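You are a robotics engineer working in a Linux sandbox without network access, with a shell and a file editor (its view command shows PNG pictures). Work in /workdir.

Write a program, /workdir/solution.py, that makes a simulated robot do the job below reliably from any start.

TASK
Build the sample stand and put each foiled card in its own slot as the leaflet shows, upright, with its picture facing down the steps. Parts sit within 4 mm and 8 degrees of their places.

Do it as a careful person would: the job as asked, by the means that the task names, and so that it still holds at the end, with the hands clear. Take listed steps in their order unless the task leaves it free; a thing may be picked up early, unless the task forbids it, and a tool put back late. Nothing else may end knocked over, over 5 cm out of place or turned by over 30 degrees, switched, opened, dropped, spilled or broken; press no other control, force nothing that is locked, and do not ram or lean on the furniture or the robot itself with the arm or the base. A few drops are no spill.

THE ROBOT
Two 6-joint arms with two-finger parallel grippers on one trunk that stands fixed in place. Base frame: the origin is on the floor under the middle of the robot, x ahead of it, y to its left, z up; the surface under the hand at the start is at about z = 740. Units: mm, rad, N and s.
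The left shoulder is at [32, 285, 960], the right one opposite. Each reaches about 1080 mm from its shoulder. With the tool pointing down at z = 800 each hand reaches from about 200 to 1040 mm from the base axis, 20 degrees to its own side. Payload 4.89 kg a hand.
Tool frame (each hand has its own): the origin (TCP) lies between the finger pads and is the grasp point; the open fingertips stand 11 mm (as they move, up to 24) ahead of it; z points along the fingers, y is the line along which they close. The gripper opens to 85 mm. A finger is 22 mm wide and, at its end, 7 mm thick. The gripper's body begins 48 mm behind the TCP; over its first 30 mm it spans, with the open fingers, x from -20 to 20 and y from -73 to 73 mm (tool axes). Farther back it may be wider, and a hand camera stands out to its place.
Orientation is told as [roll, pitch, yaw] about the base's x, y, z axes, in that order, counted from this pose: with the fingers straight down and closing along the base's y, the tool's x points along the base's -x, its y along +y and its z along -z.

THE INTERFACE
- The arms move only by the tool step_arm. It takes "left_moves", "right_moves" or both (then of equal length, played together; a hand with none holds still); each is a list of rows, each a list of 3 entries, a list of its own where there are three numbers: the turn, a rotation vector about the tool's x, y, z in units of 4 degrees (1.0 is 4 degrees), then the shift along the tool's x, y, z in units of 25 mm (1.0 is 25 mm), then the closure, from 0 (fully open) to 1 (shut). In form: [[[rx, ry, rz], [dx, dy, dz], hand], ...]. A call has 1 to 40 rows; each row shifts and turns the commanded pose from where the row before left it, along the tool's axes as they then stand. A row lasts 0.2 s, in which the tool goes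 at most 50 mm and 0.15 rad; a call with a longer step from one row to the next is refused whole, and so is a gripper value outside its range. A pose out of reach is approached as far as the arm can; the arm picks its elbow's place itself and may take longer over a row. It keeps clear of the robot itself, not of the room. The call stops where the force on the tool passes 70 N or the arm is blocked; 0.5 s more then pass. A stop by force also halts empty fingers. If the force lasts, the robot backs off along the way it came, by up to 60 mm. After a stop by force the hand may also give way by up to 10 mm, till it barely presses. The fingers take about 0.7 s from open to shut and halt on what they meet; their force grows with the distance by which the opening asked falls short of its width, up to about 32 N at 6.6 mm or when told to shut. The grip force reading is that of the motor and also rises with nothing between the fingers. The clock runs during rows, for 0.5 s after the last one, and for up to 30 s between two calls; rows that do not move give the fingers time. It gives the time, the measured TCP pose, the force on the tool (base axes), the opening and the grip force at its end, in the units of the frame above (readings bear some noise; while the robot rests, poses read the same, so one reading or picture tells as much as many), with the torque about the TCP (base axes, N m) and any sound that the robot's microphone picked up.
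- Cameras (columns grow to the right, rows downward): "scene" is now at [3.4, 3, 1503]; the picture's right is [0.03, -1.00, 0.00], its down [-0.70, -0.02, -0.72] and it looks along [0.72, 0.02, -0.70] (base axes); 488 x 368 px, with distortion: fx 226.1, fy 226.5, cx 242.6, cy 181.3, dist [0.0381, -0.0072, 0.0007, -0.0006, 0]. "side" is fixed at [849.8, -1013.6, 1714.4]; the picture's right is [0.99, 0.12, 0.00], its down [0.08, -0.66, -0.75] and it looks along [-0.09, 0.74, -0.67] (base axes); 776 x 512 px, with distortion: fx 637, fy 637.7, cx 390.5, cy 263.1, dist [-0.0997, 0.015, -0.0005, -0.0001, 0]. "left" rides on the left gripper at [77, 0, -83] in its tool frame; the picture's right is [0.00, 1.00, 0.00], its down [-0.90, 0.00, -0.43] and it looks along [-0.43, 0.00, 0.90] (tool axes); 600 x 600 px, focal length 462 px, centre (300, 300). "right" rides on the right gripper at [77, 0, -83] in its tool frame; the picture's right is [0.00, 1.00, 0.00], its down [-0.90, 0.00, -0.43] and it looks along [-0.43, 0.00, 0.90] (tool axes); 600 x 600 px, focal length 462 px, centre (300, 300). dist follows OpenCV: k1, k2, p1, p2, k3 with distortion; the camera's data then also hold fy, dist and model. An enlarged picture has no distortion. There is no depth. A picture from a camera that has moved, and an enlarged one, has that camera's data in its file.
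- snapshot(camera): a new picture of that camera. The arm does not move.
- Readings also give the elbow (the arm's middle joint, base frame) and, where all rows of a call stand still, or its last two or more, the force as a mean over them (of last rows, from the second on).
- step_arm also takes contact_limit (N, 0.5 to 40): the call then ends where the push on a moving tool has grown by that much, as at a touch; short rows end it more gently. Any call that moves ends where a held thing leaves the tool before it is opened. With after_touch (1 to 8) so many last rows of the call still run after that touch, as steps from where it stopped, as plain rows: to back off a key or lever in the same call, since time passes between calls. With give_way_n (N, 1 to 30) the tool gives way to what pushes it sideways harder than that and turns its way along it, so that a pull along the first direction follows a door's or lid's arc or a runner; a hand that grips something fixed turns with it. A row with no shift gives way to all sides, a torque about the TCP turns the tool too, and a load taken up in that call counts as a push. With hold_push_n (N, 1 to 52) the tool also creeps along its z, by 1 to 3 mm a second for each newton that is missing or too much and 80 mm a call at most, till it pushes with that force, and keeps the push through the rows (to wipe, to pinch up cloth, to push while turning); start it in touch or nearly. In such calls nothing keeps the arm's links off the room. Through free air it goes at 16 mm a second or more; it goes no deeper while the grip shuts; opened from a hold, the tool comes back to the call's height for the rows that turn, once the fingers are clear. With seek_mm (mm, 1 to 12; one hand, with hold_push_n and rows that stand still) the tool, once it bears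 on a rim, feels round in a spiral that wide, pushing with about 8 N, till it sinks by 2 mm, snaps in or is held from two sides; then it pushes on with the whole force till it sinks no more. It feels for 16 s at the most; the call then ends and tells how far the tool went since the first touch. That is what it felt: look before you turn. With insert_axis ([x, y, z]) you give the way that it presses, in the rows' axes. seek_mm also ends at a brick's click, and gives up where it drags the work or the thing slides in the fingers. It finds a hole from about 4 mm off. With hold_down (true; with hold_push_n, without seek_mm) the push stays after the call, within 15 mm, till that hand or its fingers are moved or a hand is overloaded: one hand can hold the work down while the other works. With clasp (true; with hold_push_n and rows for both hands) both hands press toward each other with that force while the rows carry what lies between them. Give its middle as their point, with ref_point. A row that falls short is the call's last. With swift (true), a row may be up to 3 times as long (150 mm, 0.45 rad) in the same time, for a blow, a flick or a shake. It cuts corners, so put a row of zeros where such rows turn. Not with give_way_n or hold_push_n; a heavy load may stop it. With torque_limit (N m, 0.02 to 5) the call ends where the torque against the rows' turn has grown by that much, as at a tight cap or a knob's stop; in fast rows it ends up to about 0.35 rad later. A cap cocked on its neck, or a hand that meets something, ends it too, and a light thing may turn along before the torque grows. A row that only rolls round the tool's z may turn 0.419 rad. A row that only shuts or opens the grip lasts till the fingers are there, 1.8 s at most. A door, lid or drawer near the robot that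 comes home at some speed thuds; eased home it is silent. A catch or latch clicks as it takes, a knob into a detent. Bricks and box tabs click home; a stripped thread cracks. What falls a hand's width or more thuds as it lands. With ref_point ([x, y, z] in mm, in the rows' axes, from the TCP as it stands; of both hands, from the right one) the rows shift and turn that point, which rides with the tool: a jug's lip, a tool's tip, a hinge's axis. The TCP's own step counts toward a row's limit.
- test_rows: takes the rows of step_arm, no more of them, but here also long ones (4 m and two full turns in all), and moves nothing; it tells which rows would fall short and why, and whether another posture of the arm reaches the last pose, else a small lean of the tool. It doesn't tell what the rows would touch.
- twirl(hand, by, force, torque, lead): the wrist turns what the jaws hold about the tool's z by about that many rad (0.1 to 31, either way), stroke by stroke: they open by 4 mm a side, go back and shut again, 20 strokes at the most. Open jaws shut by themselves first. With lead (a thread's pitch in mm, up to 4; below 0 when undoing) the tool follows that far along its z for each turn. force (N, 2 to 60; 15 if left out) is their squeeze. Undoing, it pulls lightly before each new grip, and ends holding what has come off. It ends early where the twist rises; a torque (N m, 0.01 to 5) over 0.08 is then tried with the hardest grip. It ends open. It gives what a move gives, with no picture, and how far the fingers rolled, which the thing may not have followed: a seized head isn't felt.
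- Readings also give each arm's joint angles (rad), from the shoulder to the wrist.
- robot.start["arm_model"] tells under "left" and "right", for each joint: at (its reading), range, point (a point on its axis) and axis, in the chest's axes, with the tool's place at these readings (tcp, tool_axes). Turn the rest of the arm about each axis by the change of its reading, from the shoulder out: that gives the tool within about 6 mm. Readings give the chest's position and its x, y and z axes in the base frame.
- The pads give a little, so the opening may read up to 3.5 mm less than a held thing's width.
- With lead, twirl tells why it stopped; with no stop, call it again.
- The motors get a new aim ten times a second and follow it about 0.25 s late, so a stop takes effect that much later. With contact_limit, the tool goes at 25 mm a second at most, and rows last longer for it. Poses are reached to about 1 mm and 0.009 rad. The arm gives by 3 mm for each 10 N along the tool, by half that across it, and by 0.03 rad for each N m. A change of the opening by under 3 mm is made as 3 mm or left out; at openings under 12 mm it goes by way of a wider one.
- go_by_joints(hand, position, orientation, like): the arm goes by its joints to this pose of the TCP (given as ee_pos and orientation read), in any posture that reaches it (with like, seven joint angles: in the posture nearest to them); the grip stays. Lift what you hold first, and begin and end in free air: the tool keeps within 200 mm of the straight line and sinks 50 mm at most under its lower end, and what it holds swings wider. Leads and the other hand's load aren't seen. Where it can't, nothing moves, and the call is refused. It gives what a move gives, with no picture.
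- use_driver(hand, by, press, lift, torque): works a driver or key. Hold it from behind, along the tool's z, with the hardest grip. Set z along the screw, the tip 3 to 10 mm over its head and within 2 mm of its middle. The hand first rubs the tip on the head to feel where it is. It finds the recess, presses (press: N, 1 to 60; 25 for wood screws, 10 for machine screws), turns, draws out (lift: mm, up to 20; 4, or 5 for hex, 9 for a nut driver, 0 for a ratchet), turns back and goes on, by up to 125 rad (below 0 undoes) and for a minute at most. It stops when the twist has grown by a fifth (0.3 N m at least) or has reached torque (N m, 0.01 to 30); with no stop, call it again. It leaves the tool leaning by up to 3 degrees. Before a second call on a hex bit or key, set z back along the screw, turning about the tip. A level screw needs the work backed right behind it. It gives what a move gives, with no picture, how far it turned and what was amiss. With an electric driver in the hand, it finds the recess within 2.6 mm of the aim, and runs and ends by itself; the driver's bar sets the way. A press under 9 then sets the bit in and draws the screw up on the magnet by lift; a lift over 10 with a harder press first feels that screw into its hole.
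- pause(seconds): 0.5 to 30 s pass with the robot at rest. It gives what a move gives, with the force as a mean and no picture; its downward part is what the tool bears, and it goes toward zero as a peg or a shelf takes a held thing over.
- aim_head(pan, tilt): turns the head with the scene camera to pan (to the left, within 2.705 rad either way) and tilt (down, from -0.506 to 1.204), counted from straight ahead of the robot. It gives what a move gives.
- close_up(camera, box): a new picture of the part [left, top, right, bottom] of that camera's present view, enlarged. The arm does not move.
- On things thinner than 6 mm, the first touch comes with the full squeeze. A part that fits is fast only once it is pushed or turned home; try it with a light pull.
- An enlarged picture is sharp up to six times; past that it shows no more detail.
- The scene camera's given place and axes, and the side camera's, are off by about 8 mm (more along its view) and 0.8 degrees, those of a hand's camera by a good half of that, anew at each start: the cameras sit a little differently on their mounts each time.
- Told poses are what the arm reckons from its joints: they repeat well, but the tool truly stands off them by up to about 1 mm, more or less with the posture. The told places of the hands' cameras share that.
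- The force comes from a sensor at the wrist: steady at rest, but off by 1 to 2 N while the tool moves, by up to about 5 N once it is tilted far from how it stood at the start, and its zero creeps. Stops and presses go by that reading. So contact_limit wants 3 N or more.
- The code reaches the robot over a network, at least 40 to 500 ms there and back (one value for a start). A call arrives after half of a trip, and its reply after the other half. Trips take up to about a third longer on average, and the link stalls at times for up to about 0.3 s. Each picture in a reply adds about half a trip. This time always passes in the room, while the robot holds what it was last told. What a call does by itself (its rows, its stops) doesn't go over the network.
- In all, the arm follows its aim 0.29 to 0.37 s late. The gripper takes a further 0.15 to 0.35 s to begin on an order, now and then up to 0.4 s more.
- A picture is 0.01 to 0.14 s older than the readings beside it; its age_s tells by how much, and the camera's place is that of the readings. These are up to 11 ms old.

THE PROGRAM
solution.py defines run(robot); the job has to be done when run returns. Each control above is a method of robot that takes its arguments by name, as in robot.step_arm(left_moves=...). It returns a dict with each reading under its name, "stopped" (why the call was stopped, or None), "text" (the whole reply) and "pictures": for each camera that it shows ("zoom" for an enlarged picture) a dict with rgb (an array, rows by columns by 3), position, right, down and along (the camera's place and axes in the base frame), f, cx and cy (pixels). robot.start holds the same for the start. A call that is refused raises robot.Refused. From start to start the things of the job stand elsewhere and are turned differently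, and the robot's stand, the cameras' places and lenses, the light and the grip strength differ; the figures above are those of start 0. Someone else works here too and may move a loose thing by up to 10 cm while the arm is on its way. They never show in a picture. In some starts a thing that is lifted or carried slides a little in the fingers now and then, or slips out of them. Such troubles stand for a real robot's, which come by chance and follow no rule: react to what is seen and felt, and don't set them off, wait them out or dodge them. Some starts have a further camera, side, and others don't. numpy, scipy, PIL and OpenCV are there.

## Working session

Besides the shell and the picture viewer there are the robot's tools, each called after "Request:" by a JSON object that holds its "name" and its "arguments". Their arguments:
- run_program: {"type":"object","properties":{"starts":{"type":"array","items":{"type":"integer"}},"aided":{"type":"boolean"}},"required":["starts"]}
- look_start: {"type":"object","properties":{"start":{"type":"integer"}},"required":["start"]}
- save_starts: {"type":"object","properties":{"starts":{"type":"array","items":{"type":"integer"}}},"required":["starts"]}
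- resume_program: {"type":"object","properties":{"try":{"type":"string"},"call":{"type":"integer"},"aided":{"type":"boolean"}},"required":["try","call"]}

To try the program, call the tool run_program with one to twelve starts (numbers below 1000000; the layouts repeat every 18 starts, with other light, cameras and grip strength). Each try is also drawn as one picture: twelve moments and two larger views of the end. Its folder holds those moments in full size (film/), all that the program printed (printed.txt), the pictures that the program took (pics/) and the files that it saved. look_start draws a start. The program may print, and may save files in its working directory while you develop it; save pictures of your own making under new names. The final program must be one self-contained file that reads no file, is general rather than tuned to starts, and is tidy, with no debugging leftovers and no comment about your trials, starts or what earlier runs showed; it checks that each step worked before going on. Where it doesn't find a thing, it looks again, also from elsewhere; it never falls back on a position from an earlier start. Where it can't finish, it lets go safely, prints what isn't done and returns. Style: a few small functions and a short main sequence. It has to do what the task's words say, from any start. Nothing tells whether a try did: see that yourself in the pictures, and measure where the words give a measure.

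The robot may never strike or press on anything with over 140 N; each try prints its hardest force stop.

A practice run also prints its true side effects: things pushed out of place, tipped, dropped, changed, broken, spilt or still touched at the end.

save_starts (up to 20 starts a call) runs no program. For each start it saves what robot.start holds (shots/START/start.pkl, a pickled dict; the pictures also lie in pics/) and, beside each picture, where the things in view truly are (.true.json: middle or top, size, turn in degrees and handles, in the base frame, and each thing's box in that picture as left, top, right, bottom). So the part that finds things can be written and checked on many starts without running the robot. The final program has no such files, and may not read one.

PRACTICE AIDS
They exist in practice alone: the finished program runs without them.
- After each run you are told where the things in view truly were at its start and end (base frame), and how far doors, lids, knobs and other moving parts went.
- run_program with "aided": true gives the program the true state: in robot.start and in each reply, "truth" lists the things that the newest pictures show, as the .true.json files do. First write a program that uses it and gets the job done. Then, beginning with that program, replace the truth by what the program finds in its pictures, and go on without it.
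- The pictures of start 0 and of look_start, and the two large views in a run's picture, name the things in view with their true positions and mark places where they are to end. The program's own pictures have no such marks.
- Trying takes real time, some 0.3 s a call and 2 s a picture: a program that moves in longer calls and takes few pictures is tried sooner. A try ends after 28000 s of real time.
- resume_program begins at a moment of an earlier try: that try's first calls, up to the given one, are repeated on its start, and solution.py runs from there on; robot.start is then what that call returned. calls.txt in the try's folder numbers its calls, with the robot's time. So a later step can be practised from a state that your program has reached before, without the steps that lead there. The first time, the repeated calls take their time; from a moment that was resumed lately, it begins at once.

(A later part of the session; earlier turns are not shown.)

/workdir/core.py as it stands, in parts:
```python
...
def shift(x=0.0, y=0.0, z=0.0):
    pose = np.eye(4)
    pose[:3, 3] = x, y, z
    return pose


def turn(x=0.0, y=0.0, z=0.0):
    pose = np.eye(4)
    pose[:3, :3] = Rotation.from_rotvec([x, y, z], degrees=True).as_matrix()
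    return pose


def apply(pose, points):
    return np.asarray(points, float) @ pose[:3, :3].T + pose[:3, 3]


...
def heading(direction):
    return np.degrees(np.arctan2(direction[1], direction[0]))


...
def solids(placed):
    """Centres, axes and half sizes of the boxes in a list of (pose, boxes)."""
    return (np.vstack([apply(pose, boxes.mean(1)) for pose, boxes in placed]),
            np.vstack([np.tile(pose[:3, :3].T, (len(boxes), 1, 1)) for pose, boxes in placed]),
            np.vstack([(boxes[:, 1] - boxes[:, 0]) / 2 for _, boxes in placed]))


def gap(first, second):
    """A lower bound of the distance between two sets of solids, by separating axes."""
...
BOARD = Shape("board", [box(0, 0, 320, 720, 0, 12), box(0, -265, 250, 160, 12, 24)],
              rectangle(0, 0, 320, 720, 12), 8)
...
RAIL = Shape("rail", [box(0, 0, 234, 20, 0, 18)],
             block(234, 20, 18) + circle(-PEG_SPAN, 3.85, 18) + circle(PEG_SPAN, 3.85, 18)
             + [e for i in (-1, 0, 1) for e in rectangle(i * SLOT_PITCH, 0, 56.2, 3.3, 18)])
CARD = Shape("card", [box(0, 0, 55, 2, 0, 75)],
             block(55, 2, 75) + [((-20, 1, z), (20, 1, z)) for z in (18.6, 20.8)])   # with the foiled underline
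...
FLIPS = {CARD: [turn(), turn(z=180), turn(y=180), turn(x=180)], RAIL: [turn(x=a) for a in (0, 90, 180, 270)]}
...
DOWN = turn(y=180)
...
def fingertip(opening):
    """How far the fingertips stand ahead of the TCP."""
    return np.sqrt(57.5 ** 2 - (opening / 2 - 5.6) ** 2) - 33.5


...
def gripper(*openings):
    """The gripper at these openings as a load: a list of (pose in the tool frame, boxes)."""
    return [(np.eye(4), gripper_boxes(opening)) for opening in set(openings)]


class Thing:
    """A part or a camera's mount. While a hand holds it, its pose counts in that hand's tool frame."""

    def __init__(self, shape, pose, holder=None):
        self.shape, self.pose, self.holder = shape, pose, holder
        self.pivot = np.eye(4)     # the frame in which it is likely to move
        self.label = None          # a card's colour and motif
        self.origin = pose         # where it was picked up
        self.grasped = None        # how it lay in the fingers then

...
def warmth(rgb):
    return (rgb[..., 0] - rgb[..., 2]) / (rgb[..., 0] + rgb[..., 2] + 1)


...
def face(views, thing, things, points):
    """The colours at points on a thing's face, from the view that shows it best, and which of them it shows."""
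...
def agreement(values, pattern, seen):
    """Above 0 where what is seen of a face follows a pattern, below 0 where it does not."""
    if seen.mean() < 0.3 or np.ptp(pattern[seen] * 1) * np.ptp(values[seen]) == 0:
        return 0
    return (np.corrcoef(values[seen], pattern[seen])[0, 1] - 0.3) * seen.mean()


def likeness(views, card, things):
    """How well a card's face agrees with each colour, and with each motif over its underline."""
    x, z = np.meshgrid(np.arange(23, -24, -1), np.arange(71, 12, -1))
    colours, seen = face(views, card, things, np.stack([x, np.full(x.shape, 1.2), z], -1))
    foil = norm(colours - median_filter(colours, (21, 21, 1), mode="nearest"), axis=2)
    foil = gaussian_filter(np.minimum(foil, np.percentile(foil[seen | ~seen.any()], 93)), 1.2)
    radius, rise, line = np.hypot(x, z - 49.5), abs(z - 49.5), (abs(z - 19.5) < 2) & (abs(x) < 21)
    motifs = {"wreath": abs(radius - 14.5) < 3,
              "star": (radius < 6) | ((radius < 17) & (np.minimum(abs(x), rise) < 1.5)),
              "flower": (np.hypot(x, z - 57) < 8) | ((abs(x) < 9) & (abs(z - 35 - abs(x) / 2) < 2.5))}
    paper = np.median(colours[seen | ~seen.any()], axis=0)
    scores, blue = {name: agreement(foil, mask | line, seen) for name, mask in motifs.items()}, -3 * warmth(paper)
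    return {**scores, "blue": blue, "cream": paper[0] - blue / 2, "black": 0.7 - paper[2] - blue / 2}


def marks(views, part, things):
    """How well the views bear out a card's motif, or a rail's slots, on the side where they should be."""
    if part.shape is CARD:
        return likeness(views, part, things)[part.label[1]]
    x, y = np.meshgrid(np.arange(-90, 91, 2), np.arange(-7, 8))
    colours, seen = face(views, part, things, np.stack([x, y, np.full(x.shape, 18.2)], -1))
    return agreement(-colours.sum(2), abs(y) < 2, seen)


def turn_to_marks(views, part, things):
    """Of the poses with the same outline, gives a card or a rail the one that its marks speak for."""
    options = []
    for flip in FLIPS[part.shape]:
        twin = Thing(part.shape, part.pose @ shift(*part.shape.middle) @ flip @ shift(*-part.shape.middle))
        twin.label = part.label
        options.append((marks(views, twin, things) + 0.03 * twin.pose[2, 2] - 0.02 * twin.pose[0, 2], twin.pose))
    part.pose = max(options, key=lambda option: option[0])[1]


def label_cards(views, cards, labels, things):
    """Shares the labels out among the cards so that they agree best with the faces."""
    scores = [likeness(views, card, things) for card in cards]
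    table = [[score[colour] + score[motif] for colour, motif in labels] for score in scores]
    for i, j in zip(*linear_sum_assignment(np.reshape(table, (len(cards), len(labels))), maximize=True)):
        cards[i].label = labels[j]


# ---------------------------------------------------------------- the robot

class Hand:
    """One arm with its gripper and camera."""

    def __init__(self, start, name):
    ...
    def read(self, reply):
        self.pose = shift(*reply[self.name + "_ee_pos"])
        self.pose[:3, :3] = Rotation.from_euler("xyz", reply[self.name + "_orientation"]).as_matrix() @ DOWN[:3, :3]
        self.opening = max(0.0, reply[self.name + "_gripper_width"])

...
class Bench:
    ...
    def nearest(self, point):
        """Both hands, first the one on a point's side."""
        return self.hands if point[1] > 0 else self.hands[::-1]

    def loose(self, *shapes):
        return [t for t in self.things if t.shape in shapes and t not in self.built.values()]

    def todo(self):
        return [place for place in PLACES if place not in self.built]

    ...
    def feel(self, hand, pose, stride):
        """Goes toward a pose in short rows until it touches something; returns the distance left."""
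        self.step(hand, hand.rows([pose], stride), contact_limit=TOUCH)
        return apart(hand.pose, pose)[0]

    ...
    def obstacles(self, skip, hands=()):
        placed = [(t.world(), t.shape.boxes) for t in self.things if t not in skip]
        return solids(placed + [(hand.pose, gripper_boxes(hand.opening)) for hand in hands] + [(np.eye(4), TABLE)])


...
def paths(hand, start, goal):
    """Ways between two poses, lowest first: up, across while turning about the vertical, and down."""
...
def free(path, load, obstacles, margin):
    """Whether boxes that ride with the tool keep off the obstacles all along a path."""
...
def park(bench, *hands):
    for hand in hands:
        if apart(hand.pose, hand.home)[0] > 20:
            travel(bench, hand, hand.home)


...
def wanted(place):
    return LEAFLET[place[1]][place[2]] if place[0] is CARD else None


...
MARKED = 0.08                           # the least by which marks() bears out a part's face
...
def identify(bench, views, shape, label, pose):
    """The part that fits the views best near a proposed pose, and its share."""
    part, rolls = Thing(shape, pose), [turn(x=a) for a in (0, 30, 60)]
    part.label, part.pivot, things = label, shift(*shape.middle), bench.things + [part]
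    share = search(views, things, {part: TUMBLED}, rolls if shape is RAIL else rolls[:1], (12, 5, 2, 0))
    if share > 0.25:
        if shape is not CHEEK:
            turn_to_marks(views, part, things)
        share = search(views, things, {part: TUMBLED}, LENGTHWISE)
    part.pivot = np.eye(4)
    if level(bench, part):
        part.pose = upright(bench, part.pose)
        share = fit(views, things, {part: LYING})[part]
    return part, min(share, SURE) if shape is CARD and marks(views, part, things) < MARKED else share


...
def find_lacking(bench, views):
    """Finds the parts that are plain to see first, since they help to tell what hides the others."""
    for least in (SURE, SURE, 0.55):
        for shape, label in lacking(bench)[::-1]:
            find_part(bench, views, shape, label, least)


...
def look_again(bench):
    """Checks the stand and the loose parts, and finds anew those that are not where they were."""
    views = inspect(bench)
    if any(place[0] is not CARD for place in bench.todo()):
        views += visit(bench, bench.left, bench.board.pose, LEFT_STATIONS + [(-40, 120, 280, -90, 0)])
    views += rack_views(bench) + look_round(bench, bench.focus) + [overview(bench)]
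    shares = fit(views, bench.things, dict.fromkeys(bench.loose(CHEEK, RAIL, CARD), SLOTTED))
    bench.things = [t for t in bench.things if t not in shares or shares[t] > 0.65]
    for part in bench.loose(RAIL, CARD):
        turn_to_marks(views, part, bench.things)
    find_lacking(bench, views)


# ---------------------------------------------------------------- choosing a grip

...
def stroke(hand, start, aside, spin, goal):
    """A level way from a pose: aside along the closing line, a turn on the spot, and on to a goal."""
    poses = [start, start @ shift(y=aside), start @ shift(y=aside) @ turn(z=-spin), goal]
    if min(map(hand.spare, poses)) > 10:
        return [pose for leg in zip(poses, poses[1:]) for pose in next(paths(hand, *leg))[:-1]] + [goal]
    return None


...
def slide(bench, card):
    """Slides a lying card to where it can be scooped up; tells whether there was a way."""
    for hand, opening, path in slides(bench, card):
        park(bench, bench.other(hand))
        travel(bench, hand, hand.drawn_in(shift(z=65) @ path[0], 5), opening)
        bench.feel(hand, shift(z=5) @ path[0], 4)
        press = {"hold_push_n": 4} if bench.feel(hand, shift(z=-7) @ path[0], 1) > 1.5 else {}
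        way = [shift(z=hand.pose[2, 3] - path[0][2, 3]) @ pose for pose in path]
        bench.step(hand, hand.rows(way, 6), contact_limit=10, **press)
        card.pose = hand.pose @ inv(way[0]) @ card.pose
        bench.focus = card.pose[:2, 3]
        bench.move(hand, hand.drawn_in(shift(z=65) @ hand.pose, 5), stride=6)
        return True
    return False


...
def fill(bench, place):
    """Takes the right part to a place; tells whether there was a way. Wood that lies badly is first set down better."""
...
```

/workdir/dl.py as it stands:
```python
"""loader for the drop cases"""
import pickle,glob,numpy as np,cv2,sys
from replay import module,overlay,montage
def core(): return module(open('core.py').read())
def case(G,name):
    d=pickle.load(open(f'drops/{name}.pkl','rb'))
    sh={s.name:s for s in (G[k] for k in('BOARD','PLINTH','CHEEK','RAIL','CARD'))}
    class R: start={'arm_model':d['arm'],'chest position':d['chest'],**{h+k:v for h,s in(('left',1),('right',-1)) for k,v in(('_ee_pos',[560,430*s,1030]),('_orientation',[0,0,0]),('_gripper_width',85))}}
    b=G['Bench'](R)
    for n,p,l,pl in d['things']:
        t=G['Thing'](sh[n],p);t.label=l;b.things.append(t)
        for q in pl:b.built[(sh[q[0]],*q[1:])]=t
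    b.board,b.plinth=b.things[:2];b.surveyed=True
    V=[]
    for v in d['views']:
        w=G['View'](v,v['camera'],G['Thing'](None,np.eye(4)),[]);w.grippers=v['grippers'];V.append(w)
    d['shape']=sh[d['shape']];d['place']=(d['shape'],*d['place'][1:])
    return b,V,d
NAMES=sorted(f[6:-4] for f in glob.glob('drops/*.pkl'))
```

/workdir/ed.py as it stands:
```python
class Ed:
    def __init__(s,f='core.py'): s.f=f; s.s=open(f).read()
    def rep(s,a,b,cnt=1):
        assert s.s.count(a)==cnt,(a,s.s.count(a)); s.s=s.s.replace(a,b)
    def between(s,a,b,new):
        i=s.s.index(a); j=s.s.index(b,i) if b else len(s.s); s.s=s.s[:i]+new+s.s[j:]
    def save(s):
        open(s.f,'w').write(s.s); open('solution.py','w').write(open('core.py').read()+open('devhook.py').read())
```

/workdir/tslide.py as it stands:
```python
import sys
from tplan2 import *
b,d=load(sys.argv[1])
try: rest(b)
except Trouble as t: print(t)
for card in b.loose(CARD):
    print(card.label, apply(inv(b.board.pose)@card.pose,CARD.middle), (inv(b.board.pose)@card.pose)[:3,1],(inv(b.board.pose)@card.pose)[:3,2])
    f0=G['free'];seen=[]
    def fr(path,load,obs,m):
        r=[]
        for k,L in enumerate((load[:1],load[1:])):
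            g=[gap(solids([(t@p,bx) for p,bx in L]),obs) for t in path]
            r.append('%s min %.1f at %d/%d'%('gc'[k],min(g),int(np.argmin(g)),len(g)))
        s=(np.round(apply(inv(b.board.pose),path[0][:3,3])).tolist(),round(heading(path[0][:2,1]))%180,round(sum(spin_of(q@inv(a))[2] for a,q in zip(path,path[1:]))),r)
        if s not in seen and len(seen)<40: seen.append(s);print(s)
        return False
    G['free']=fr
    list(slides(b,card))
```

```bash
cd /workdir && python3 - <<'E'
from ed import Ed
e=Ed()
e.between('def stroke(','# ---------------------------------------------------------------- picking and placing','''def stroke(hand, *poses):
    """A level way through poses, if the hand reaches them."""
    if min(map(hand.spare, poses)) > 10:
        return [pose for leg in zip(poses, poses[1:]) for pose in next(paths(hand, *leg))[:-1]] + [poses[-1]]
    return None


def slides(bench, card):
    """The hand, its opening and its way for each means to slide a lying card to the rack's or the board's front edge.

    The open fingers shove it by its edges: aside if need be, round on the spot, and forward. Where they have no room
    beside it, they drag it along under their tips.
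    """
    others, board, lying = bench.obstacles([card]), bench.board.pose, inv(bench.board.pose) @ card.pose
    (x, y, z), yaw = apply(lying, CARD.middle), heading(lying[:2, 0]) + 90
    on_rack = abs(x) < 125 and abs(y + 265) < 80
    front, lanes = (-114, (-265, -300, -230)) if on_rack else (-149, np.clip((y, y - 50, y + 50), -325, 325))
    low = max(apply(lying, CARD.points)[:, 2].min(), 24 if on_rack else 12)
    styles = [(True, 0, 0), *itertools.product([True], (-35, 35), (60, -60))] + [(False, 0, 0)] * int(z < low + 6)
    for (shove, *aside), along, across, extra, lane, flip, hand in itertools.product(
            styles, (0, 20, -20), (0, 90), (0, 180, -180), lanes, (0, 180), bench.nearest(card.pose[:, 3])):
        opening, swing = (82 if across else 62) if shove else 30, (-yaw - across) % 180 - 90 + extra
        tool = shift(along, 0, fingertip(opening) + (low + 1.5 if shove else z + 2)) @ turn(z=flip) @ DOWN
        first, last = shift(x, y) @ turn(z=yaw + across), shift(front, lane) @ turn(z=yaw + across + swing)
        second = first @ shift(*aside)
        load = gripper(opening) + [(inv(first @ tool) @ shift(z=4) @ lying, CARD.boxes)]
        if (abs(swing) < 125 and (abs(second[:2, 3]) < BOARD.size[:2] / 2 - 8).all()
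                and (not shove or gap(solids(load[:1]), solids(load[1:])) > 1)):
            path = stroke(hand, *(board @ at @ tool for at in (first, second, second @ turn(z=swing * shove), last)))
            if path and free(path, load, others, 0):
                yield hand, opening, path


''')
e.save()
E
timeout 550 python3 tplan2.py 013_1 013_2 015_1 016_1 016_2 2>&1 | cut -c1-400
```

```text
013_1 ca:r(0,0,58 d0.0,0.0,-1.0)tilt0 | ca:r | ca:r | ca:r | ca:r | ca:r | ca:r | ca:r | SLIDEr op62 turn-87 to [-149.  -69.   28.] up [ 0.01  0.93 -0.37] SCOOPr(-4,0,38 d1.0,0.0,-0.0)[ 0.91 -0.01 -0.42][-0.01 -1.    0.  ] HOl(0,0,58 d0.0,0.0,-1.0) | 10s
013_2 ca:r(0,0,58 d0.0,0.0,-1.0)tilt0 | ca:r(-0,0,21 d-0.3,0.0,-1.0)tilt36 | ca:r | ca:r | ca:r | ca:r | ca:r | ca:r | SLIDEr op62 turn-87 to [-149.  -69.   28.] up [ 0.01  0.93 -0.37] SCOOPr(-4,0,38 d1.0,0.0,-0.0)[ 0.91 -0.01 -0.42][-0.01 -1.    0.  ] HOl(0,0,58 d0.0,0.0,-1.0) | 9s
015_1 SCOOPr(-0,0,24 d-0.0,0.0,1.0)[ 0.91  0.03 -0.42][-0.04  1.   -0.01] HOl(-18,0,18 d1.0,0.0,-0.3) HOr(0,0,19 d0.0,0.0,-1.0) | ca:r | ca:r | ca:r | LEFT ['cream wreath card of step 2'] 4s
016_1 ca:r(0,0,35 d0.7,0.0,-0.7)tilt45 | ca:r | SLIDEr op62 turn90 to [-114. -265.   26.] up [-0.  1.  0.] SCOOPr(4,0,38 d-1.0,0.0,-0.0)[ 0.91 -0.   -0.42][-0.  1. -0.] HOl(0,0,24 d0.5,0.0,0.9) HOr(0,0,55 d0.5,0.0,-0.9) | 2s
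016_2 ca:r(0,0,35 d0.7,0.0,-0.7)tilt45 | SLIDEr op62 turn90 to [-114. -265.   26.] up [-0.  1.  0.] SCOOPr(4,0,38 d-1.0,0.0,-0.0)[ 0.91 -0.   -0.42][-0.  1. -0.] HOl(-18,0,13 d0.5,0.0,0.9) HOr(0,0,24 d0.5,0.0,-0.9) | LEFT ['cream star card of step 3'] 2s
```

```bash
cd /workdir && cat > exp_slide.py <<'E'

def build(bench):
    look_again(bench)
    while odd := [c for c in bench.loose(CARD) if c.pose[2, 2] < 0.95]:
        card = odd[0]; place = next(p for p in bench.todo() if wanted(p) == card.label)
        if fill(bench, place): continue
        if bench.slides_left and slide(bench, card):
            bench.slides_left -= 1; look_again(bench)
        elif not any(fill(bench, p) for p in bench.todo() if p != place): break
    park(bench, *bench.hands)
E
python3 mkstate.py 013_start2021:167 016_start2018:298 024_start3020:443 exp_slide.py
```

```text
167 t 358.9 built 5 held []
298 t 613.6 built 11 held []
443 t 882.7 built 13 held []
```

Request:
{"name": "resume_program", "arguments": {"try": "013_start2021", "call": 167}}

```text
start 2021: the program ran to its end; ended at 1090 s after 267 calls; force stops 0; side effects: none; picture: runs/031_start2021/film.png
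truly, at the start (base frame, mm): stepped cheek middle [720.0, 305.0, 798.0], turned -90.0 degrees; stepped cheek middle [886.0, 305.0, 798.0], turned -90.0 degrees; card rail middle [908.0, 264.0, 761.0], turned 174.0 degrees; flower sample middle [753.0, -333.0, 789.0], turned -90.0 degrees; star sample middle [853.0, -247.0, 789.0], turned -90.0 degrees; wreath sample middle [703.0, -247.0, 789.0], turned -90.0 degrees; card rail middle [803.0, 185.0, 761.0], turned 0.0 degrees; star sample middle [803.0, -333.0, 789.0], turned -90.0 degrees; wreath sample middle [903.0, -247.0, 789.0], turned -90.0 degrees; flower sample middle [703.0, -333.0, 789.0], turned -90.0 degrees; card rail middle [803.0, 130.0, 761.0], turned 0.0 degrees; wreath sample middle [803.0, -247.0, 789.0], turned -90.0 degrees; flower sample middle [753.0, -247.0, 789.0], turned -90.0 degrees; star sample middle [853.0, -333.0, 789.0], turned -90.0 degrees; stand plinth middle [813.0, -45.0, 761.0], turned -90.0 degrees; work board middle [803.0, -25.0, 752.0], turned -90.0 degrees
truly, at the end (base frame, mm): stepped cheek middle [813.0, -150.0, 806.0], turned -90.0 degrees; stepped cheek middle [813.0, 60.0, 806.0], turned -90.0 degrees; card rail middle [857.0, -45.0, 851.0], turned 90.0 degrees; flower sample middle [768.0, 19.0, 833.0], turned -89.0 degrees; star sample middle [711.0, -128.0, 765.0], turned -56.0 degrees; wreath sample middle [703.0, -247.0, 789.0], turned -90.0 degrees; card rail middle [769.0, -45.0, 799.0], turned 90.0 degrees; star sample middle [803.0, -333.0, 789.0], turned -90.0 degrees; wreath sample middle [903.0, -247.0, 789.0], turned -90.0 degrees; flower sample middle [703.0, -333.0, 789.0], turned -90.0 degrees; card rail middle [813.0, -45.0, 825.0],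 turned 90.0 degrees; wreath sample middle [769.0, -45.0, 833.0], turned 90.0 degrees; flower sample middle [753.0, -247.0, 789.0], turned -90.0 degrees; star sample middle [853.0, -333.0, 789.0], turned -90.0 degrees; folded blue t-shirt middle [824.0, 475.0, 771.0], turned -89.0 degrees; folded blue t-shirt middle [823.0, 466.0, 750.0], turned -91.0 degrees
-0.10 | rail 0.94 d=0.50 -0.19 0.05 -0.13 -0.12 0.08 | cam 0.00 d=0.02 0.00 0.08 0.01 0.01 0.01
   SEATED blue star card of step 1 True 0.45 mm 0.48 deg [769.67 -44.46 834.18]
Setback: the blue star card of step 1 does not show the right side.
Not done: blue star card of step 1, black wreath card of step 1, black star card of step 2, cream wreath card of step 2, blue flower card of step 2, blue wreath card of step 3, black flower card of step 3, cream star card of step 3



                                                                                                                                                                                                                                                                                                                                                                                                                                                                                                                                                                                                                                                                                                                                                                                                                                                                                                                                                                                                                                                                                                                                                                                                                                                                                                                                                                                                                                                                                                                                                                                                                       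                                                                                                                                                                                                                                                                                                                                                                                                                                                         
cpu 295.1 calls 268
```

```bash
cd /workdir && grep -nE "SLID|Setback|AGAIN card \('blue|SCOOP|HANDOVER|Not done|lacking|PLAN|FLIP|STOP|Trace|Error" runs/031*/printed.txt | cut -c1-200 | head -70
```

```text
31:AGAIN card ('blue', 'flower') [ 702.48 -332.88  790.81] normal [-1. -0.  0.] up [ 0. -0.  1.]
37:AGAIN card ('blue', 'wreath') [722.33 -94.31 767.66] normal [ 0.37 -0.01 -0.93] up [-0.93  0.05 -0.37]
38:AGAIN lacking [('blue', 'star')] built 5
40:   #22 STOP stopped in row 11 (right hand): touch
42:   #23 STOP stopped in row 18 (right hand): touch
43:SLID True [722.33 -94.31 767.66] [-111.7    -0.45   87.17] -> [ 687.33 -154.85  767.77] [-111.72   -0.48   73.01] up [-0.89  0.27 -0.37]
72:AGAIN card ('blue', 'flower') [ 702.63 -333.22  790.37] normal [-1. -0.  0.] up [0. 0. 1.]
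78:AGAIN card ('blue', 'wreath') [ 717.54 -135.22  767.48] normal [ 0.29 -0.   -0.96] up [-0.7  -0.68 -0.21]
79:AGAIN card ('blue', 'star') [ 803.36 -247.22  789.67] normal [ 1.  0. -0.] up [0. 0. 1.]
80:AGAIN lacking [] built 5
81:   #45 STOP stopped in row 15 (right hand): touch
83:   #46 STOP stopped in row 4 (right hand): touch
85:   #47 STOP stopped in row 17 (right hand): touch
86:SLID True [ 717.54 -135.22  767.48] [-102.48   11.44  131.75] -> [ 651.85 -113.15  749.4 ] [-102.52   11.71  135.3 ] up [-0.66 -0.72 -0.21]
99:AGAIN card ('blue', 'flower') [ 702.71 -333.12  790.72] normal [-1.   -0.    0.01] up [ 0.01 -0.    1.  ]
105:AGAIN card ('blue', 'star') [ 803.5  -247.17  789.09] normal [ 1.   -0.01 -0.  ] up [0. 0. 1.]
106:AGAIN card ('blue', 'wreath') [ 710.74 -127.45  765.96] normal [ 0.26 -0.   -0.96] up [-0.79 -0.57 -0.21]
107:AGAIN lacking [] built 5
108:SLID False [ 710.74 -127.45  765.96] [-102.55    8.88  123.78] -> [ 710.74 -127.45  765.96] [-102.55    8.88  123.78] up [-0.79 -0.57 -0.21]
109:PLAN card ('cream', 'flower') [ 769.95 -214.9   764.91] right tool z [-0.01 -0.01 -1.  ] x [ 0.   -1.    0.01] tips [ 0.  0. 58.] dir [ 0.  0. -1.] spare 159
123:   #85 STOP stopped in row 13 (right hand): touch
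128:SLID False [ 710.74 -127.45  765.96] [-102.55    8.88  123.78] -> [ 710.74 -127.45  765.96] [-102.55    8.88  123.78] up [-0.79 -0.57 -0.21]
129:PLAN card ('blue', 'star') [ 803.48 -247.22  751.59] right tool z [-0. -0. -1.] x [ 0.01  1.   -0.  ] tips [ 0.  0. 19.] dir [ 0.  0. -1.] spare 151
143:   #107 STOP stopped in row 13 (right hand): touch
148:Setback: the blue star card of step 1 does not show the right side.
175:AGAIN card ('blue', 'flower') [ 702.61 -333.07  790.38] normal [-1. -0.  0.] up [ 0. -0.  1.]
180:AGAIN card ('blue', 'wreath') [ 710.64 -127.54  766.28] normal [ 0.26 -0.   -0.96] up [-0.79 -0.57 -0.22]
181:AGAIN card ('blue', 'star') [767.59 -45.09 834.8 ] normal [ 1.   -0.    0.07] up [ 0.07  0.   -1.  ]
182:AGAIN lacking [] built 6
183:SLID False [ 710.64 -127.54  766.28] [-102.59    8.79  123.83] -> [ 710.64 -127.54  766.28] [-102.59    8.79  123.83] up [-0.79 -0.57 -0.22]
185:PLAN card ('blue', 'star') [764.92 -45.2  872.21] right tool z [ 0.07 -0.38 -0.92] x [-0.03 -0.93  0.38] tips [-0.  0. 23.] dir [-0.38  0.    0.92] spare 53
189:HANDOVER from tips [-1.  0. 23.] dir [-0.38  0.    0.93] to left tips [-0.  0. 64.] dir [-0.61  0.   -0.79]
204:   #162 STOP stopped in row 13 (left hand): touch
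209:Setback: the blue star card of step 1 does not show the right side.
216:AGAIN card ('blue', 'flower') [ 702.51 -333.25  790.4 ] normal [-1. -0.  0.] up [ 0. -0.  1.]
221:AGAIN card ('blue', 'wreath') [ 710.4  -127.57  766.3 ] normal [ 0.26  0.   -0.97] up [-0.79 -0.57 -0.21]
222:AGAIN card ('blue', 'star') [766.54 -45.41 834.61] normal [-1.   -0.   -0.04] up [ 0.04  0.   -1.  ]
223:AGAIN lacking [] built 6
224:SLID False [ 710.4  -127.57  766.3 ] [-102.48    8.53  123.95] -> [ 710.4  -127.57  766.3 ] [-102.48    8.53  123.95] up [-0.79 -0.57 -0.21]
226:PLAN card ('blue', 'star') [765.11 -45.46 872.08] right tool z [ 0.03  0.71 -0.71] x [-0.03  0.71  0.71] tips [-0.  0. 26.] dir [-0.71  0.    0.71] spare 197
230:HANDOVER from tips [-1.  0. 26.] dir [-0.71  0.    0.7 ] to left tips [-0.  0. 40.] dir [-0.26  0.   -0.97]
245:   #218 STOP stopped in row 14 (left hand): touch
250:Setback: the blue star card of step 1 does not show the right side.
257:AGAIN card ('blue', 'flower') [ 702.7  -333.33  790.2 ] normal [-1. -0.  0.] up [ 0. -0.  1.]
262:AGAIN card ('blue', 'wreath') [ 710.37 -127.67  766.28] normal [ 0.26  0.   -0.97] up [-0.79 -0.57 -0.21]
263:AGAIN card ('blue', 'star') [769.34 -45.74 834.27] normal [ 1.    0.01 -0.01] up [0.01 0.   1.  ]
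264:AGAIN lacking [] built 6
265:SLID False [ 710.37 -127.67  766.28] [-102.31    8.32  124.03] -> [ 710.37 -127.67  766.28] [-102.31    8.32  124.03] up [-0.79 -0.57 -0.21]
267:PLAN card ('blue', 'star') [768.85 -45.84 796.77] left tool z [-0.01 -0.   -1.  ] x [-0.01  1.   -0.  ] tips [ 0.  0. 19.] dir [ 0.  0. -1.] spare 54
285:Setback: the blue star card of step 1 does not show the right side.
286:Not done: blue star card of step 1, black wreath card of step 1, black star card of step 2, cream wreath card of step 2, blue flower card of step 2, blue wreath card of step 3, black flower card o
```

```bash
cd /workdir && sed -n 39,43p runs/031*/printed.txt | cut -c1-200;  sed -n 81,86p runs/031*/printed.txt | cut -c1-200; cat show.py; python3 - <<'E'
import pickle,glob,numpy as np
log=pickle.load(open(glob.glob('runs/031*')[0]+'/log.pkl','rb'))
for j in [*range(20,25),*range(44,49)]:
    n2,k2,r2=log[j]
    if n2=='step_arm':print(j,n2,{a:(len(b) if isinstance(b,list) else b) for a,b in k2.items()},r2['t'],r2['right_ee_pos'],r2['right_orientation'],r2['right_contact_force'],r2['right_torque'],r2['right_gripper_width'],(r2['stopped'] or '')[:40])
print([(i,n) for i,(n,k,r) in enumerate(log[:70]) if n!='step_arm'])
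E
```

```text
   #21 feel went [  0.2  -0.6 -58.1] left 0.64 F [1.0, -0.8, 0.5] T [0.13, 0.13, -0.01] 
   #22 STOP stopped in row 11 (right hand): touch
   #22 feel went [-0.1 -0.1 -6.7] left 5.57 F [0.0, -1.2, 1.2] T [0.17, 0.01, 0.01] 
   #23 STOP stopped in row 18 (right hand): touch
SLID True [722.33 -94.31 767.66] [-111.7    -0.45   87.17] -> [ 687.33 -154.85  767.77] [-111.72   -0.48   73.01] up [-0.89  0.27 -0.37]
   #45 STOP stopped in row 15 (right hand): touch
   #45 feel went [ -0.8  -0.2 -49.9] left 10.61 F [-0.1, -1.0, 1.3] T [0.17, 0.07, 0.0] 
   #46 STOP stopped in row 4 (right hand): touch
   #46 feel went [ 0.2  0.  -0.2] left 22.41 F [-0.3, 0.1, 1.2] T [0.07, 0.06, 0.0] 
   #47 STOP stopped in row 17 (right hand): touch
SLID True [ 717.54 -135.22  767.48] [-102.48   11.44  131.75] -> [ 651.85 -113.15  749.4 ] [-102.52   11.71  135.3 ] up [-0.66 -0.72 -0.21]
"""show.py RUN n n n : raw pictures of these calls"""
import sys
from replay import *
log=load(sys.argv[1]);ids=list(map(int,sys.argv[2:]))
if not ids: ids=[i for i,l in enumerate(log) if i and 'pictures' in l[2] and l[2]['pictures']]
ims=[list(dec(log[i][2])['pictures'].values())[0]['rgb'] for i in ids]
c=min(len(ims),4 if len(ims)>6 else 3 if len(ims)>4 else 2)
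montage(ims,'pics/m.png',c,{1:1000,2:900,3:660,4:500}[c],ids)
20 step_arm {'right_moves': 31} 433.4 [702.0, -93.3, 835.6] [0.002, -0.004, 3.094] [0.4, -0.7, 0.2] [0.12, 0.06, -0.01] 61.9 
21 step_arm {'right_moves': 15, 'contact_limit': 3.5} 437.1 [702.2, -93.9, 777.5] [0.002, -0.004, 3.094] [1.0, -0.8, 0.5] [0.13, 0.13, -0.01] 61.9 
22 step_arm {'right_moves': 13, 'contact_limit': 3.5} 439.9 [702.1, -94.0, 770.8] [0.002, 0.002, 3.088] [0.0, -1.2, 1.2] [0.17, 0.01, 0.01] 61.9 stopped in row 11 (right hand): the forc
23 step_arm {'right_moves': 40, 'contact_limit': 10, 'hold_push_n': 4} 444.4 [668.2, -149.0, 770.9] [0.0, 0.0, 2.845] [1.5, -1.9, 2.0] [0.23, -0.02, -0.06] 61.9 stopped in row 18 (right hand): the forc
24 step_arm {'right_moves': 12} 447.5 [667.6, -148.5, 835.2] [0.002, 0.002, 2.846] [0.6, -0.9, 0.6] [0.13, 0.07, -0.02] 61.9 
44 step_arm {'right_moves': 26} 523.0 [703.4, -148.5, 838.7] [-0.005, 0.0, -2.412] [0.3, -0.5, -0.4] [0.08, 0.05, 0.0] 61.9 
45 step_arm {'right_moves': 16, 'contact_limit': 3.5} 526.6 [702.6, -148.7, 788.8] [-0.003, 0.002, -2.412] [-0.1, -1.0, 1.3] [0.17, 0.07, 0.0] 61.9 stopped in row 15 (right hand): the forc
46 step_arm {'right_moves': 23, 'contact_limit': 3.5} 528.1 [702.8, -148.7, 788.6] [0.005, -0.004, -2.412] [-0.3, 0.1, 1.2] [0.07, 0.06, 0.0] 61.9 stopped in row 4 (right hand): the force
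47 step_arm {'right_moves': 27, 'contact_limit': 10, 'hold_push_n': 4} 532.3 [637.7, -127.3, 770.5] [0.005, 0.0, -2.351] [1.4, 0.0, 1.9] [0.11, 0.08, 0.02] 61.9 stopped in row 17 (right hand): the forc
48 step_arm {'right_moves': 12} 535.4 [638.0, -127.3, 835.4] [0.003, 0.0, -2.353] [0.7, -0.9, -0.4] [0.14, 0.11, -0.02] 61.9 
[(0, 'start'), (2, 'snapshot'), (4, 'close_up'), (6, 'snapshot'), (8, 'snapshot'), (10, 'snapshot'), (12, 'snapshot'), (14, 'snapshot'), (16, 'snapshot'), (18, 'close_up'), (19, 'close_up'), (26, 'snapshot'), (28, 'close_up'), (30, 'snapshot'), (32, 'snapshot'), (34, 'snapshot'), (36, 'snapshot'), (38, 'snapshot'), (40, 'snapshot'), (42, 'close_up'), (43, 'close_up'), (50, 'snapshot'), (52, 'close_up'), (54, 'snapshot'), (56, 'snapshot'), (58, 'snapshot'), (60, 'snapshot'), (62, 'snapshot'), (64, 'snapshot'), (66, 'close_up'), (67, 'close_up'), (69, 'snapshot')]
```

```bash
cd /workdir && python3 - <<'E'
from ed import Ed
e=Ed()
e.between('def slides(bench, card):','# ---------------------------------------------------------------- picking and placing','''def slides(bench, card):
    """The hand, its opening and its way for each means to slide a lying card to the rack's or the board's front edge.

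    The open fingers turn it on the spot and shove it by its edges, first aside if need be. Where they have no room
    beside it, they drag it along under their tips.
    """
    others, board, lying = bench.obstacles([card]), bench.board.pose, inv(bench.board.pose) @ card.pose
    (x, y, z), yaw = apply(lying, CARD.middle), heading(lying[:2, 0]) + 90
    on_rack = abs(x) < 125 and abs(y + 265) < 80
    front, lanes = (-114, (-265, -300, -230)) if on_rack else (-149, np.clip((y, y - 50, y + 50), -325, 325))
    low = max(apply(lying, CARD.points)[:, 2].min(), 24 if on_rack else 12)
    styles = [(True, 0, 0)] + [(False, 0, 0)] * int(z < low + 6) + [*itertools.product([True], (0, 30, -30), (70, -70))]
    for (shove, veer, aside), along, across, extra, lane, flip, hand in itertools.product(
            styles, (0, 18, -18), (0, 90), (0, 180, -180), lanes, (0, 180), bench.nearest(card.pose[:, 3])):
        opening, swing = (80 if across else 60) if shove else 30, (-yaw - across) % 180 - 90 + extra
        tool = shift(z=fingertip(opening) + (low + 3 if shove else z + 3)) @ turn(z=flip) @ DOWN
        first = shift(x, y) @ turn(z=yaw + across) @ shift(along)
        second = first @ turn(z=veer) @ shift(y=aside)
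        way = [first, first @ turn(z=veer), second, second @ turn(z=(swing - veer) * shove),
               shift(front, lane) @ turn(z=yaw + across + swing) @ shift(along)]
        load = gripper(opening) + [(inv(first @ tool) @ shift(z=6) @ lying, CARD.boxes)]
        if (abs(swing) < 125 and (abs(second[:2, 3]) < BOARD.size[:2] / 2 - 8).all()
                and (not shove or gap(solids(load[:1]), solids(load[1:])) > 0)):
            path = stroke(hand, [board @ at @ tool for at in way])
            if path and free(path, load, others, 2):
                yield hand, opening, path


''')
e.rep('def stroke(hand, *poses):','def stroke(hand, poses):')
e.rep('''        bench.feel(hand, shift(z=5) @ path[0], 4)
        press = {"hold_push_n": 4} if bench.feel(hand, shift(z=-7) @ path[0], 1) > 1.5 else {}''','''        bench.feel(hand, shift(z=3) @ path[0], 4)
        press = {"hold_push_n": 4} if bench.feel(hand, shift(z=-9) @ path[0], 1) > 1.5 else {}''')
e.between('def marks(','# ---------------------------------------------------------------- the robot','''def marks(views, part, things):
    """How well the views bear out a card's motif, or a rail's slots, on the side where they should be."""
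    if part.shape is CARD:
        return likeness(views, part, things)[part.label[1]]
    x, y = np.meshgrid(np.arange(-90, 91, 2), np.arange(-7, 8))
    colours, seen = face(views, part, things, np.stack([x, y, np.full(x.shape, 18.2)], -1))
    return agreement(-colours.sum(2), abs(y) < 2, seen)


def twins(part):
    """A card or a rail in each of the poses that have the same outline."""
    middle = shift(*part.shape.middle)
    return [Thing(part.shape, part.pose @ middle @ flip @ inv(middle), label=part.label) for flip in FLIPS[part.shape]]


def turn_to_marks(views, part, things):
    """Of the poses with the same outline, gives a card or a rail the one that its marks speak for."""
    part.pose = max(twins(part), key=lambda t: marks(views, t, things) + 0.03 * t.pose[2, 2] - 0.02 * t.pose[0, 2]).pose


def label_cards(views, cards, labels, things):
    """Shares the labels out among the cards so that they agree best with the faces, and with what was known."""
    table = []
    for card in cards:
        scores = [likeness(views, twin, things) for twin in (twins(card) if card.label else [card])]
        table.append([max(score[colour] + score[motif] for score in scores) + 0.1 * (card.label == (colour, motif))
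                      for colour, motif in labels])
    for i, j in zip(*linear_sum_assignment(np.reshape(table, (len(cards), len(labels))), maximize=True)):
        cards[i].label = labels[j]


''')
e.rep('''    def __init__(self, shape, pose, holder=None):''','''    def __init__(self, shape, pose, holder=None, label=None):''')
e.rep('''        self.label = None          # a card's''','''        self.label = label         # a card's''')
e.rep('''    part, rolls = Thing(shape, pose), [turn(x=a) for a in (0, 30, 60)]
    part.label, part.pivot, things = label, shift(*shape.middle), bench.things + [part]''','''    part, rolls = Thing(shape, pose, label=label), [turn(x=a) for a in (0, 30, 60)]
    part.pivot, things = shift(*shape.middle), bench.things + [part]''')
e.rep('''    bench.things = [t for t in bench.things if t not in shares or shares[t] > 0.65]
    for part in bench.loose(RAIL, CARD):
        turn_to_marks(views, part, bench.things)
    find_lacking(bench, views)
''','''    bench.things = [t for t in bench.things if t not in shares or shares[t] > 0.65
                    or t.shape is CARD and shares[t] > 0.45 and marks(views, t, bench.things) > MARKED]
    find_lacking(bench, views)
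    label_cards(views, bench.loose(CARD), [wanted(place) for place in bench.todo() if wanted(place)], bench.things)
    for part in bench.loose(RAIL, CARD):
        turn_to_marks(views, part, bench.things)
''')
e.save()
E
cat tface.py | head -40; cat dl.py; timeout 550 python3 tplan2.py 013_1 016_1 2>&1 | cut -c1-400
```

```text
from dl import *
G=core();globals().update({k:v for k,v in G.items() if not k.startswith('__')})
SH={s.name:s for s in (BOARD,PLINTH,CHEEK,RAIL,CARD)}
R={}
for f in sorted(glob.glob('faces/*.pkl')):
    for d in pickle.load(open(f,'rb')):
        V=[]
        for v in d['views']:
            w=View({**v,'rgb':cv2.imdecode(v['png'],1)},v['camera'],Thing(None,np.eye(4)),[]);w.grippers=v['grippers'];V.append(w)
        T=[]
        for n,p,l in d['things']: t=Thing(SH[n],p);t.label=l;T.append(t)
        for i in d['parts']:
            part=T[i];sc=[]
            for flip in FLIPS[part.shape]:
                tw=Thing(part.shape,part.pose@shift(*part.shape.middle)@flip@shift(*-part.shape.middle));tw.label=part.label
                sc.append(marks(V,tw,T))
            if part.shape is CARD:
                L=likeness(V,part,T);lab=max(('star','flower','wreath'),key=L.get),max(('blue','cream','black'),key=L.get)
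                ex=(round(L[part.label[1]],2),round(max(L[m] for m in('star','flower','wreath') if m!=part.label[1]),2),'' if lab[::-1]==part.label else 'WRONG%s'%(lab,))
            else: ex=''
            R.setdefault((part.shape.name,len(d['parts'])>1),[]).append((sc[0]-max(sc[1:]),f[6:-4],d['n'],part.label,np.round(sc,2),ex))
for k,v in R.items():
    print(k,len(v),'median margin %.2f'%np.median([x[0] for x in v]))
    for x in sorted(v,key=lambda x:x[0])[:6]: print('   %.2f'%x[0],*x[1:])
    if k[0]=='card': print('   least own',sorted(float(x[-1][0]) for x in v)[:6],'least lead',sorted(round(float(x[-1][0]-x[-1][1]),2) for x in v)[:6],'most flipped',sorted(float(x[4][2]) for x in v)[-4:])
    print('   wrong labels',[x[1:] for x in v if x[-1] and x[-1][-1]])
"""loader for the drop cases"""
import pickle,glob,numpy as np,cv2,sys
from replay import module,overlay,montage
def core(): return module(open('core.py').read())
def case(G,name):
    d=pickle.load(open(f'drops/{name}.pkl','rb'))
    sh={s.name:s for s in (G[k] for k in('BOARD','PLINTH','CHEEK','RAIL','CARD'))}
    class R: start={'arm_model':d['arm'],'chest position':d['chest'],**{h+k:v for h,s in(('left',1),('right',-1)) for k,v in(('_ee_pos',[560,430*s,1030]),('_orientation',[0,0,0]),('_gripper_width',85))}}
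    b=G['Bench'](R)
    for n,p,l,pl in d['things']:
        t=G['Thing'](sh[n],p);t.label=l;b.things.append(t)
        for q in pl:b.built[(sh[q[0]],*q[1:])]=t
    b.board,b.plinth=b.things[:2];b.surveyed=True
    V=[]
    for v in d['views']:
        w=G['View'](v,v['camera'],G['Thing'](None,np.eye(4)),[]);w.grippers=v['grippers'];V.append(w)
    d['shape']=sh[d['shape']];d['place']=(d['shape'],*d['place'][1:])
    return b,V,d
NAMES=sorted(f[6:-4] for f in glob.glob('drops/*.pkl'))
013_1 ca:r(0,0,58 d0.0,0.0,-1.0)tilt0 | ca:r | ca:r | ca:r | ca:r | ca:r | ca:r | ca:r | LEFT ['blue star card of step 1'] 14s
016_1 ca:r(0,0,35 d0.7,0.0,-0.7)tilt45 | ca:r | SLIDEr op60 turn90 to [-114. -265.   26.] up [-0.  1.  0.] SCOOPr(4,0,38 d-1.0,0.0,-0.0)[ 0.91 -0.   -0.42][-0.  1. -0.] HOl(0,0,24 d0.5,0.0,0.9) HOr(0,0,55 d0.5,0.0,-0.9) | 2s
```

```bash
cd /workdir && python3 - <<'E'
from ed import Ed
e=Ed()
e.between('def likeness(','def marks(','''def likeness(views, card, things):
    """How well a card's face agrees with each colour, and with each motif over its underline."""
    x, z = np.meshgrid(np.arange(23, -24, -1), np.arange(71, 12, -1))
    colours, seen = face(views, card, things, np.stack([x, np.full(x.shape, 1.2), z], -1))
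    if not seen.any():
        return Counter()
    foil = norm(colours - median_filter(colours, (21, 21, 1), mode="nearest"), axis=2)
    foil = gaussian_filter(np.minimum(foil, np.percentile(foil[seen], 93)), 1.2)
    radius, rise, line = np.hypot(x, z - 49.5), abs(z - 49.5), (abs(z - 19.5) < 2) & (abs(x) < 21)
    motifs = {"wreath": abs(radius - 14.5) < 3,
              "star": (radius < 6) | ((radius < 17) & (np.minimum(abs(x), rise) < 1.5)),
              "flower": (np.hypot(x, z - 57) < 8) | ((abs(x) < 9) & (abs(z - 35 - abs(x) / 2) < 2.5))}
    paper = np.median(colours[seen], axis=0)
    scores, blue = {name: agreement(foil, mask | line, seen) for name, mask in motifs.items()}, -3 * warmth(paper)
    return {**scores, "blue": blue, "cream": paper[0] - blue / 2, "black": 0.7 - paper[2] - blue / 2}


''')
e.save()
s=open('tslide.py').read()
s=s.replace("if s not in seen and len(seen)<40: seen.append(s);print(s)","seen.append((min(gap(solids([(t@p,bx) for p,bx in load]),obs) for t in path),s))")
s+="    for x in sorted(seen,key=lambda x:-x[0])[:8]:print(x)\n"
open('tslide.py','w').write(s)
E
timeout 550 python3 tslide.py 013_1
```

```text
('blue', 'star') [-80.8  -69.01  27.77] [ 0.37 -0.   -0.93] [-0.93  0.05 -0.37]
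(np.float64(-3.3064543970906755), ([-99.0, -68.0, 34.0], 87, -87, ['g min -3.3 at 3/30', 'c min 2.5 at 4/30']))
(np.float64(-3.3064543970906755), ([-99.0, -68.0, 34.0], 87, -87, ['g min -3.3 at 3/30', 'c min 2.5 at 4/30']))
(np.float64(-3.3064543970906755), ([-99.0, -68.0, 34.0], 87, -87, ['g min -3.3 at 3/32', 'c min 2.5 at 4/32']))
(np.float64(-3.3064543970906755), ([-99.0, -68.0, 34.0], 87, -87, ['g min -3.3 at 3/32', 'c min 2.5 at 4/32']))
(np.float64(-3.3064543970906755), ([-99.0, -68.0, 34.0], 87, -87, ['g min -3.3 at 3/29', 'c min 2.5 at 4/29']))
(np.float64(-3.3064543970906755), ([-99.0, -68.0, 34.0], 87, -87, ['g min -3.3 at 3/29', 'c min 2.5 at 4/29']))
(np.float64(-3.3064543970906755), ([-99.0, -68.0, 34.0], 87, 93, ['g min -3.3 at 3/24', 'c min 2.5 at 4/24']))
(np.float64(-3.3064543970906755), ([-99.0, -68.0, 34.0], 87, 93, ['g min -3.3 at 3/24', 'c min 2.5 at 4/24']))
```

```bash
cd /workdir && python3 - <<'E'
from ed import Ed
e=Ed()
e.rep('''    for (shove, veer, aside), along, across, extra, lane, flip, hand in itertools.product(
            styles, (0, 18, -18), (0, 90), (0, 180, -180), lanes, (0, 180), bench.nearest(card.pose[:, 3])):
        opening, swing = (80 if across else 60) if shove else 30, (-yaw - across) % 180 - 90 + extra
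        tool = shift(z=fingertip(opening) + (low + 3 if shove else z + 3)) @ turn(z=flip) @ DOWN
''','''    stances = (0, 0), (18, 0), (-18, 0), (15, 20), (-15, -20)
    for (shove, veer, aside), (along, lean), across, extra, lane, flip, hand in itertools.product(
            styles, stances, (0, 90), (0, 180, -180), lanes, (0, 180), bench.nearest(card.pose[:, 3])):
        opening, swing = (80 if across else 60) if shove else 30, (-yaw - across) % 180 - 90 + extra
        tips = shift(z=(low if shove else z) + 3 + abs(lean) / 5) @ turn(y=lean)
        tool = tips @ shift(z=fingertip(opening)) @ turn(z=flip) @ DOWN
''')
e.save()
E
timeout 550 python3 tslide.py 013_1; timeout 550 python3 tplan2.py 013_1 2>&1 | cut -c1-400
```

```text
('blue', 'star') [-80.8  -69.01  27.77] [ 0.37 -0.   -0.93] [-0.93  0.05 -0.37]
(np.float64(1.6184456429415093), ([-102.0, -68.0, 37.0], 87, -87, ['g min 1.6 at 4/30', 'c min 2.4 at 5/30']))
(np.float64(1.6184456429415093), ([-102.0, -68.0, 37.0], 87, -87, ['g min 1.6 at 4/30', 'c min 2.4 at 5/30']))
(np.float64(1.6184456429415093), ([-102.0, -68.0, 37.0], 87, -87, ['g min 1.6 at 4/32', 'c min 2.4 at 5/32']))
(np.float64(1.6184456429415093), ([-102.0, -68.0, 37.0], 87, -87, ['g min 1.6 at 4/32', 'c min 2.4 at 5/32']))
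(np.float64(1.6184456429415093), ([-102.0, -68.0, 37.0], 87, -87, ['g min 1.6 at 4/29', 'c min 2.4 at 5/29']))
(np.float64(1.6184456429415093), ([-102.0, -68.0, 37.0], 87, -87, ['g min 1.6 at 4/29', 'c min 2.4 at 5/29']))
(np.float64(1.6184456429415093), ([-102.0, -68.0, 37.0], 87, 93, ['g min 1.6 at 4/24', 'c min 2.4 at 4/24']))
(np.float64(1.6184456429415093), ([-102.0, -68.0, 37.0], 87, 93, ['g min 1.6 at 4/24', 'c min 2.4 at 5/24']))
013_1 ca:r(0,0,58 d0.0,0.0,-1.0)tilt0 | ca:r | ca:r | ca:r | ca:r | ca:r | ca:r | ca:r | LEFT ['blue star card of step 1'] 19s
```

```bash
cd /workdir && python3 - <<'E'
from ed import Ed
e=Ed()
e.rep("(15, 20), (-15, -20)","(18, 20), (-18, -20)")
e.rep("if path and free(path, load, others, 2):","if path and free(path, load, others, 1.5):")
e.save()
E
timeout 550 python3 tplan2.py 013_1 2>&1 | cut -c1-400; python3 mkstate.py 013_start2021:167 016_start2018:298 024_start3020:443 exp_slide.py
```

```text
013_1 ca:r(0,0,58 d0.0,0.0,-1.0)tilt0 | ca:r | ca:r | ca:r | ca:r | ca:r | ca:r | ca:r | SLIDEr op60 turn-87 to [-149.  -69.   28.] up [ 0.01  0.93 -0.37] SCOOPr(-4,0,38 d1.0,0.0,-0.0)[ 0.91 -0.01 -0.42][-0.01 -1.    0.  ] HOl(0,0,58 d0.0,0.0,-1.0) | 15s
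167 t 358.9 built 5 held []
298 t 613.6 built 11 held []
443 t 882.7 built 13 held []
```

Request:
{"name": "resume_program", "arguments": {"try": "016_start2018", "call": 298}}

```text
start 2018: the program ran to its end; ended at 1035 s after 160 calls; force stops 0; side effects: none; picture: runs/032_start2018/film.png
truly, at the start (base frame, mm): stepped cheek middle [770.0, 305.0, 798.0], turned -90.0 degrees; stepped cheek middle [936.0, 305.0, 798.0], turned -90.0 degrees; card rail middle [853.0, 240.0, 761.0], turned 0.0 degrees; flower sample middle [803.0, -333.0, 789.0], turned -90.0 degrees; star sample middle [903.0, -247.0, 789.0], turned -90.0 degrees; wreath sample middle [753.0, -247.0, 789.0], turned -90.0 degrees; card rail middle [804.0, 183.0, 761.0], turned -2.0 degrees; star sample middle [853.0, -333.0, 789.0], turned -90.0 degrees; wreath sample middle [953.0, -247.0, 789.0], turned -90.0 degrees; flower sample middle [753.0, -333.0, 789.0], turned -90.0 degrees; card rail middle [853.0, 130.0, 761.0], turned 0.0 degrees; wreath sample middle [853.0, -247.0, 789.0], turned -90.0 degrees; flower sample middle [803.0, -247.0, 789.0], turned -90.0 degrees; star sample middle [903.0, -333.0, 789.0], turned -90.0 degrees
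truly, at the end (base frame, mm): stepped cheek middle [863.0, -150.0, 806.0], turned -90.0 degrees; stepped cheek middle [863.0, 60.0, 806.0], turned -90.0 degrees; card rail middle [864.0, -45.0, 825.0], turned -90.0 degrees; flower sample middle [818.0, 19.0, 833.0], turned -90.0 degrees; star sample middle [822.0, -45.0, 833.0], turned -90.0 degrees; wreath sample middle [820.0, -109.0, 833.0], turned -90.0 degrees; card rail middle [820.0, -45.0, 799.0], turned -90.0 degrees; star sample middle [864.0, 19.0, 859.0], turned -90.0 degrees; wreath sample middle [863.0, -44.0, 859.0], turned -90.0 degrees; flower sample middle [863.0, -109.0, 859.0], turned -90.0 degrees; card rail middle [908.0, -46.0, 851.0], turned 90.0 degrees; wreath sample middle [906.0, 18.0, 885.0], turned -90.0 degrees; flower sample middle [767.0, -231.0, 765.0], turned -151.0 degrees; star sample middle [908.0, -110.0, 885.0], turned -90.0 degrees; folded blue t-shirt middle [874.0, 475.0, 771.0], turned -89.0 degrees; folded blue t-shirt middle [873.0, 467.0, 750.0], turned -91.0 degrees
(right hand): touch
   #155 feel went [-0.1 -0.1 -8.6] left 1.58 F [3.2, 1.4, 0.1] T [-0.13, 0.36, 0.26] miss -0.34 | 0.02 0.00
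   #156 grip 14 -> 14.1  0.0 N  F [3.4, 1.5, -0.4]
   #159 fit(2 views) card 0.90 d=0.07 -0.41 0.02 0.15 0.04 0.05 | rail 0.89 d=-0.19 -0.12 0.19 0.05 0.07 -0.04 | cam 0.00 d=0.05 -0.01 -0.00 0.03 0.07 0.01
   SEATED cream star card of step 3 True 0.53 mm 0.15 deg [ 908.34 -110.81  886.7 ]
The stand is built and all nine cards are in their slots.



                                                                                                                                                                                                                                                                                                                                                                                                                                                                                                                                                                                                                                                                                                                                                                                                                                                                                                                                                                                                                                                                                                                                                                                                                                                                                                                                                                                                                                                                                                                                                                                                                                                                                                                                                                                                                                                                                                                                                                                                                                                                                
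cpu 65.6 calls 161
```

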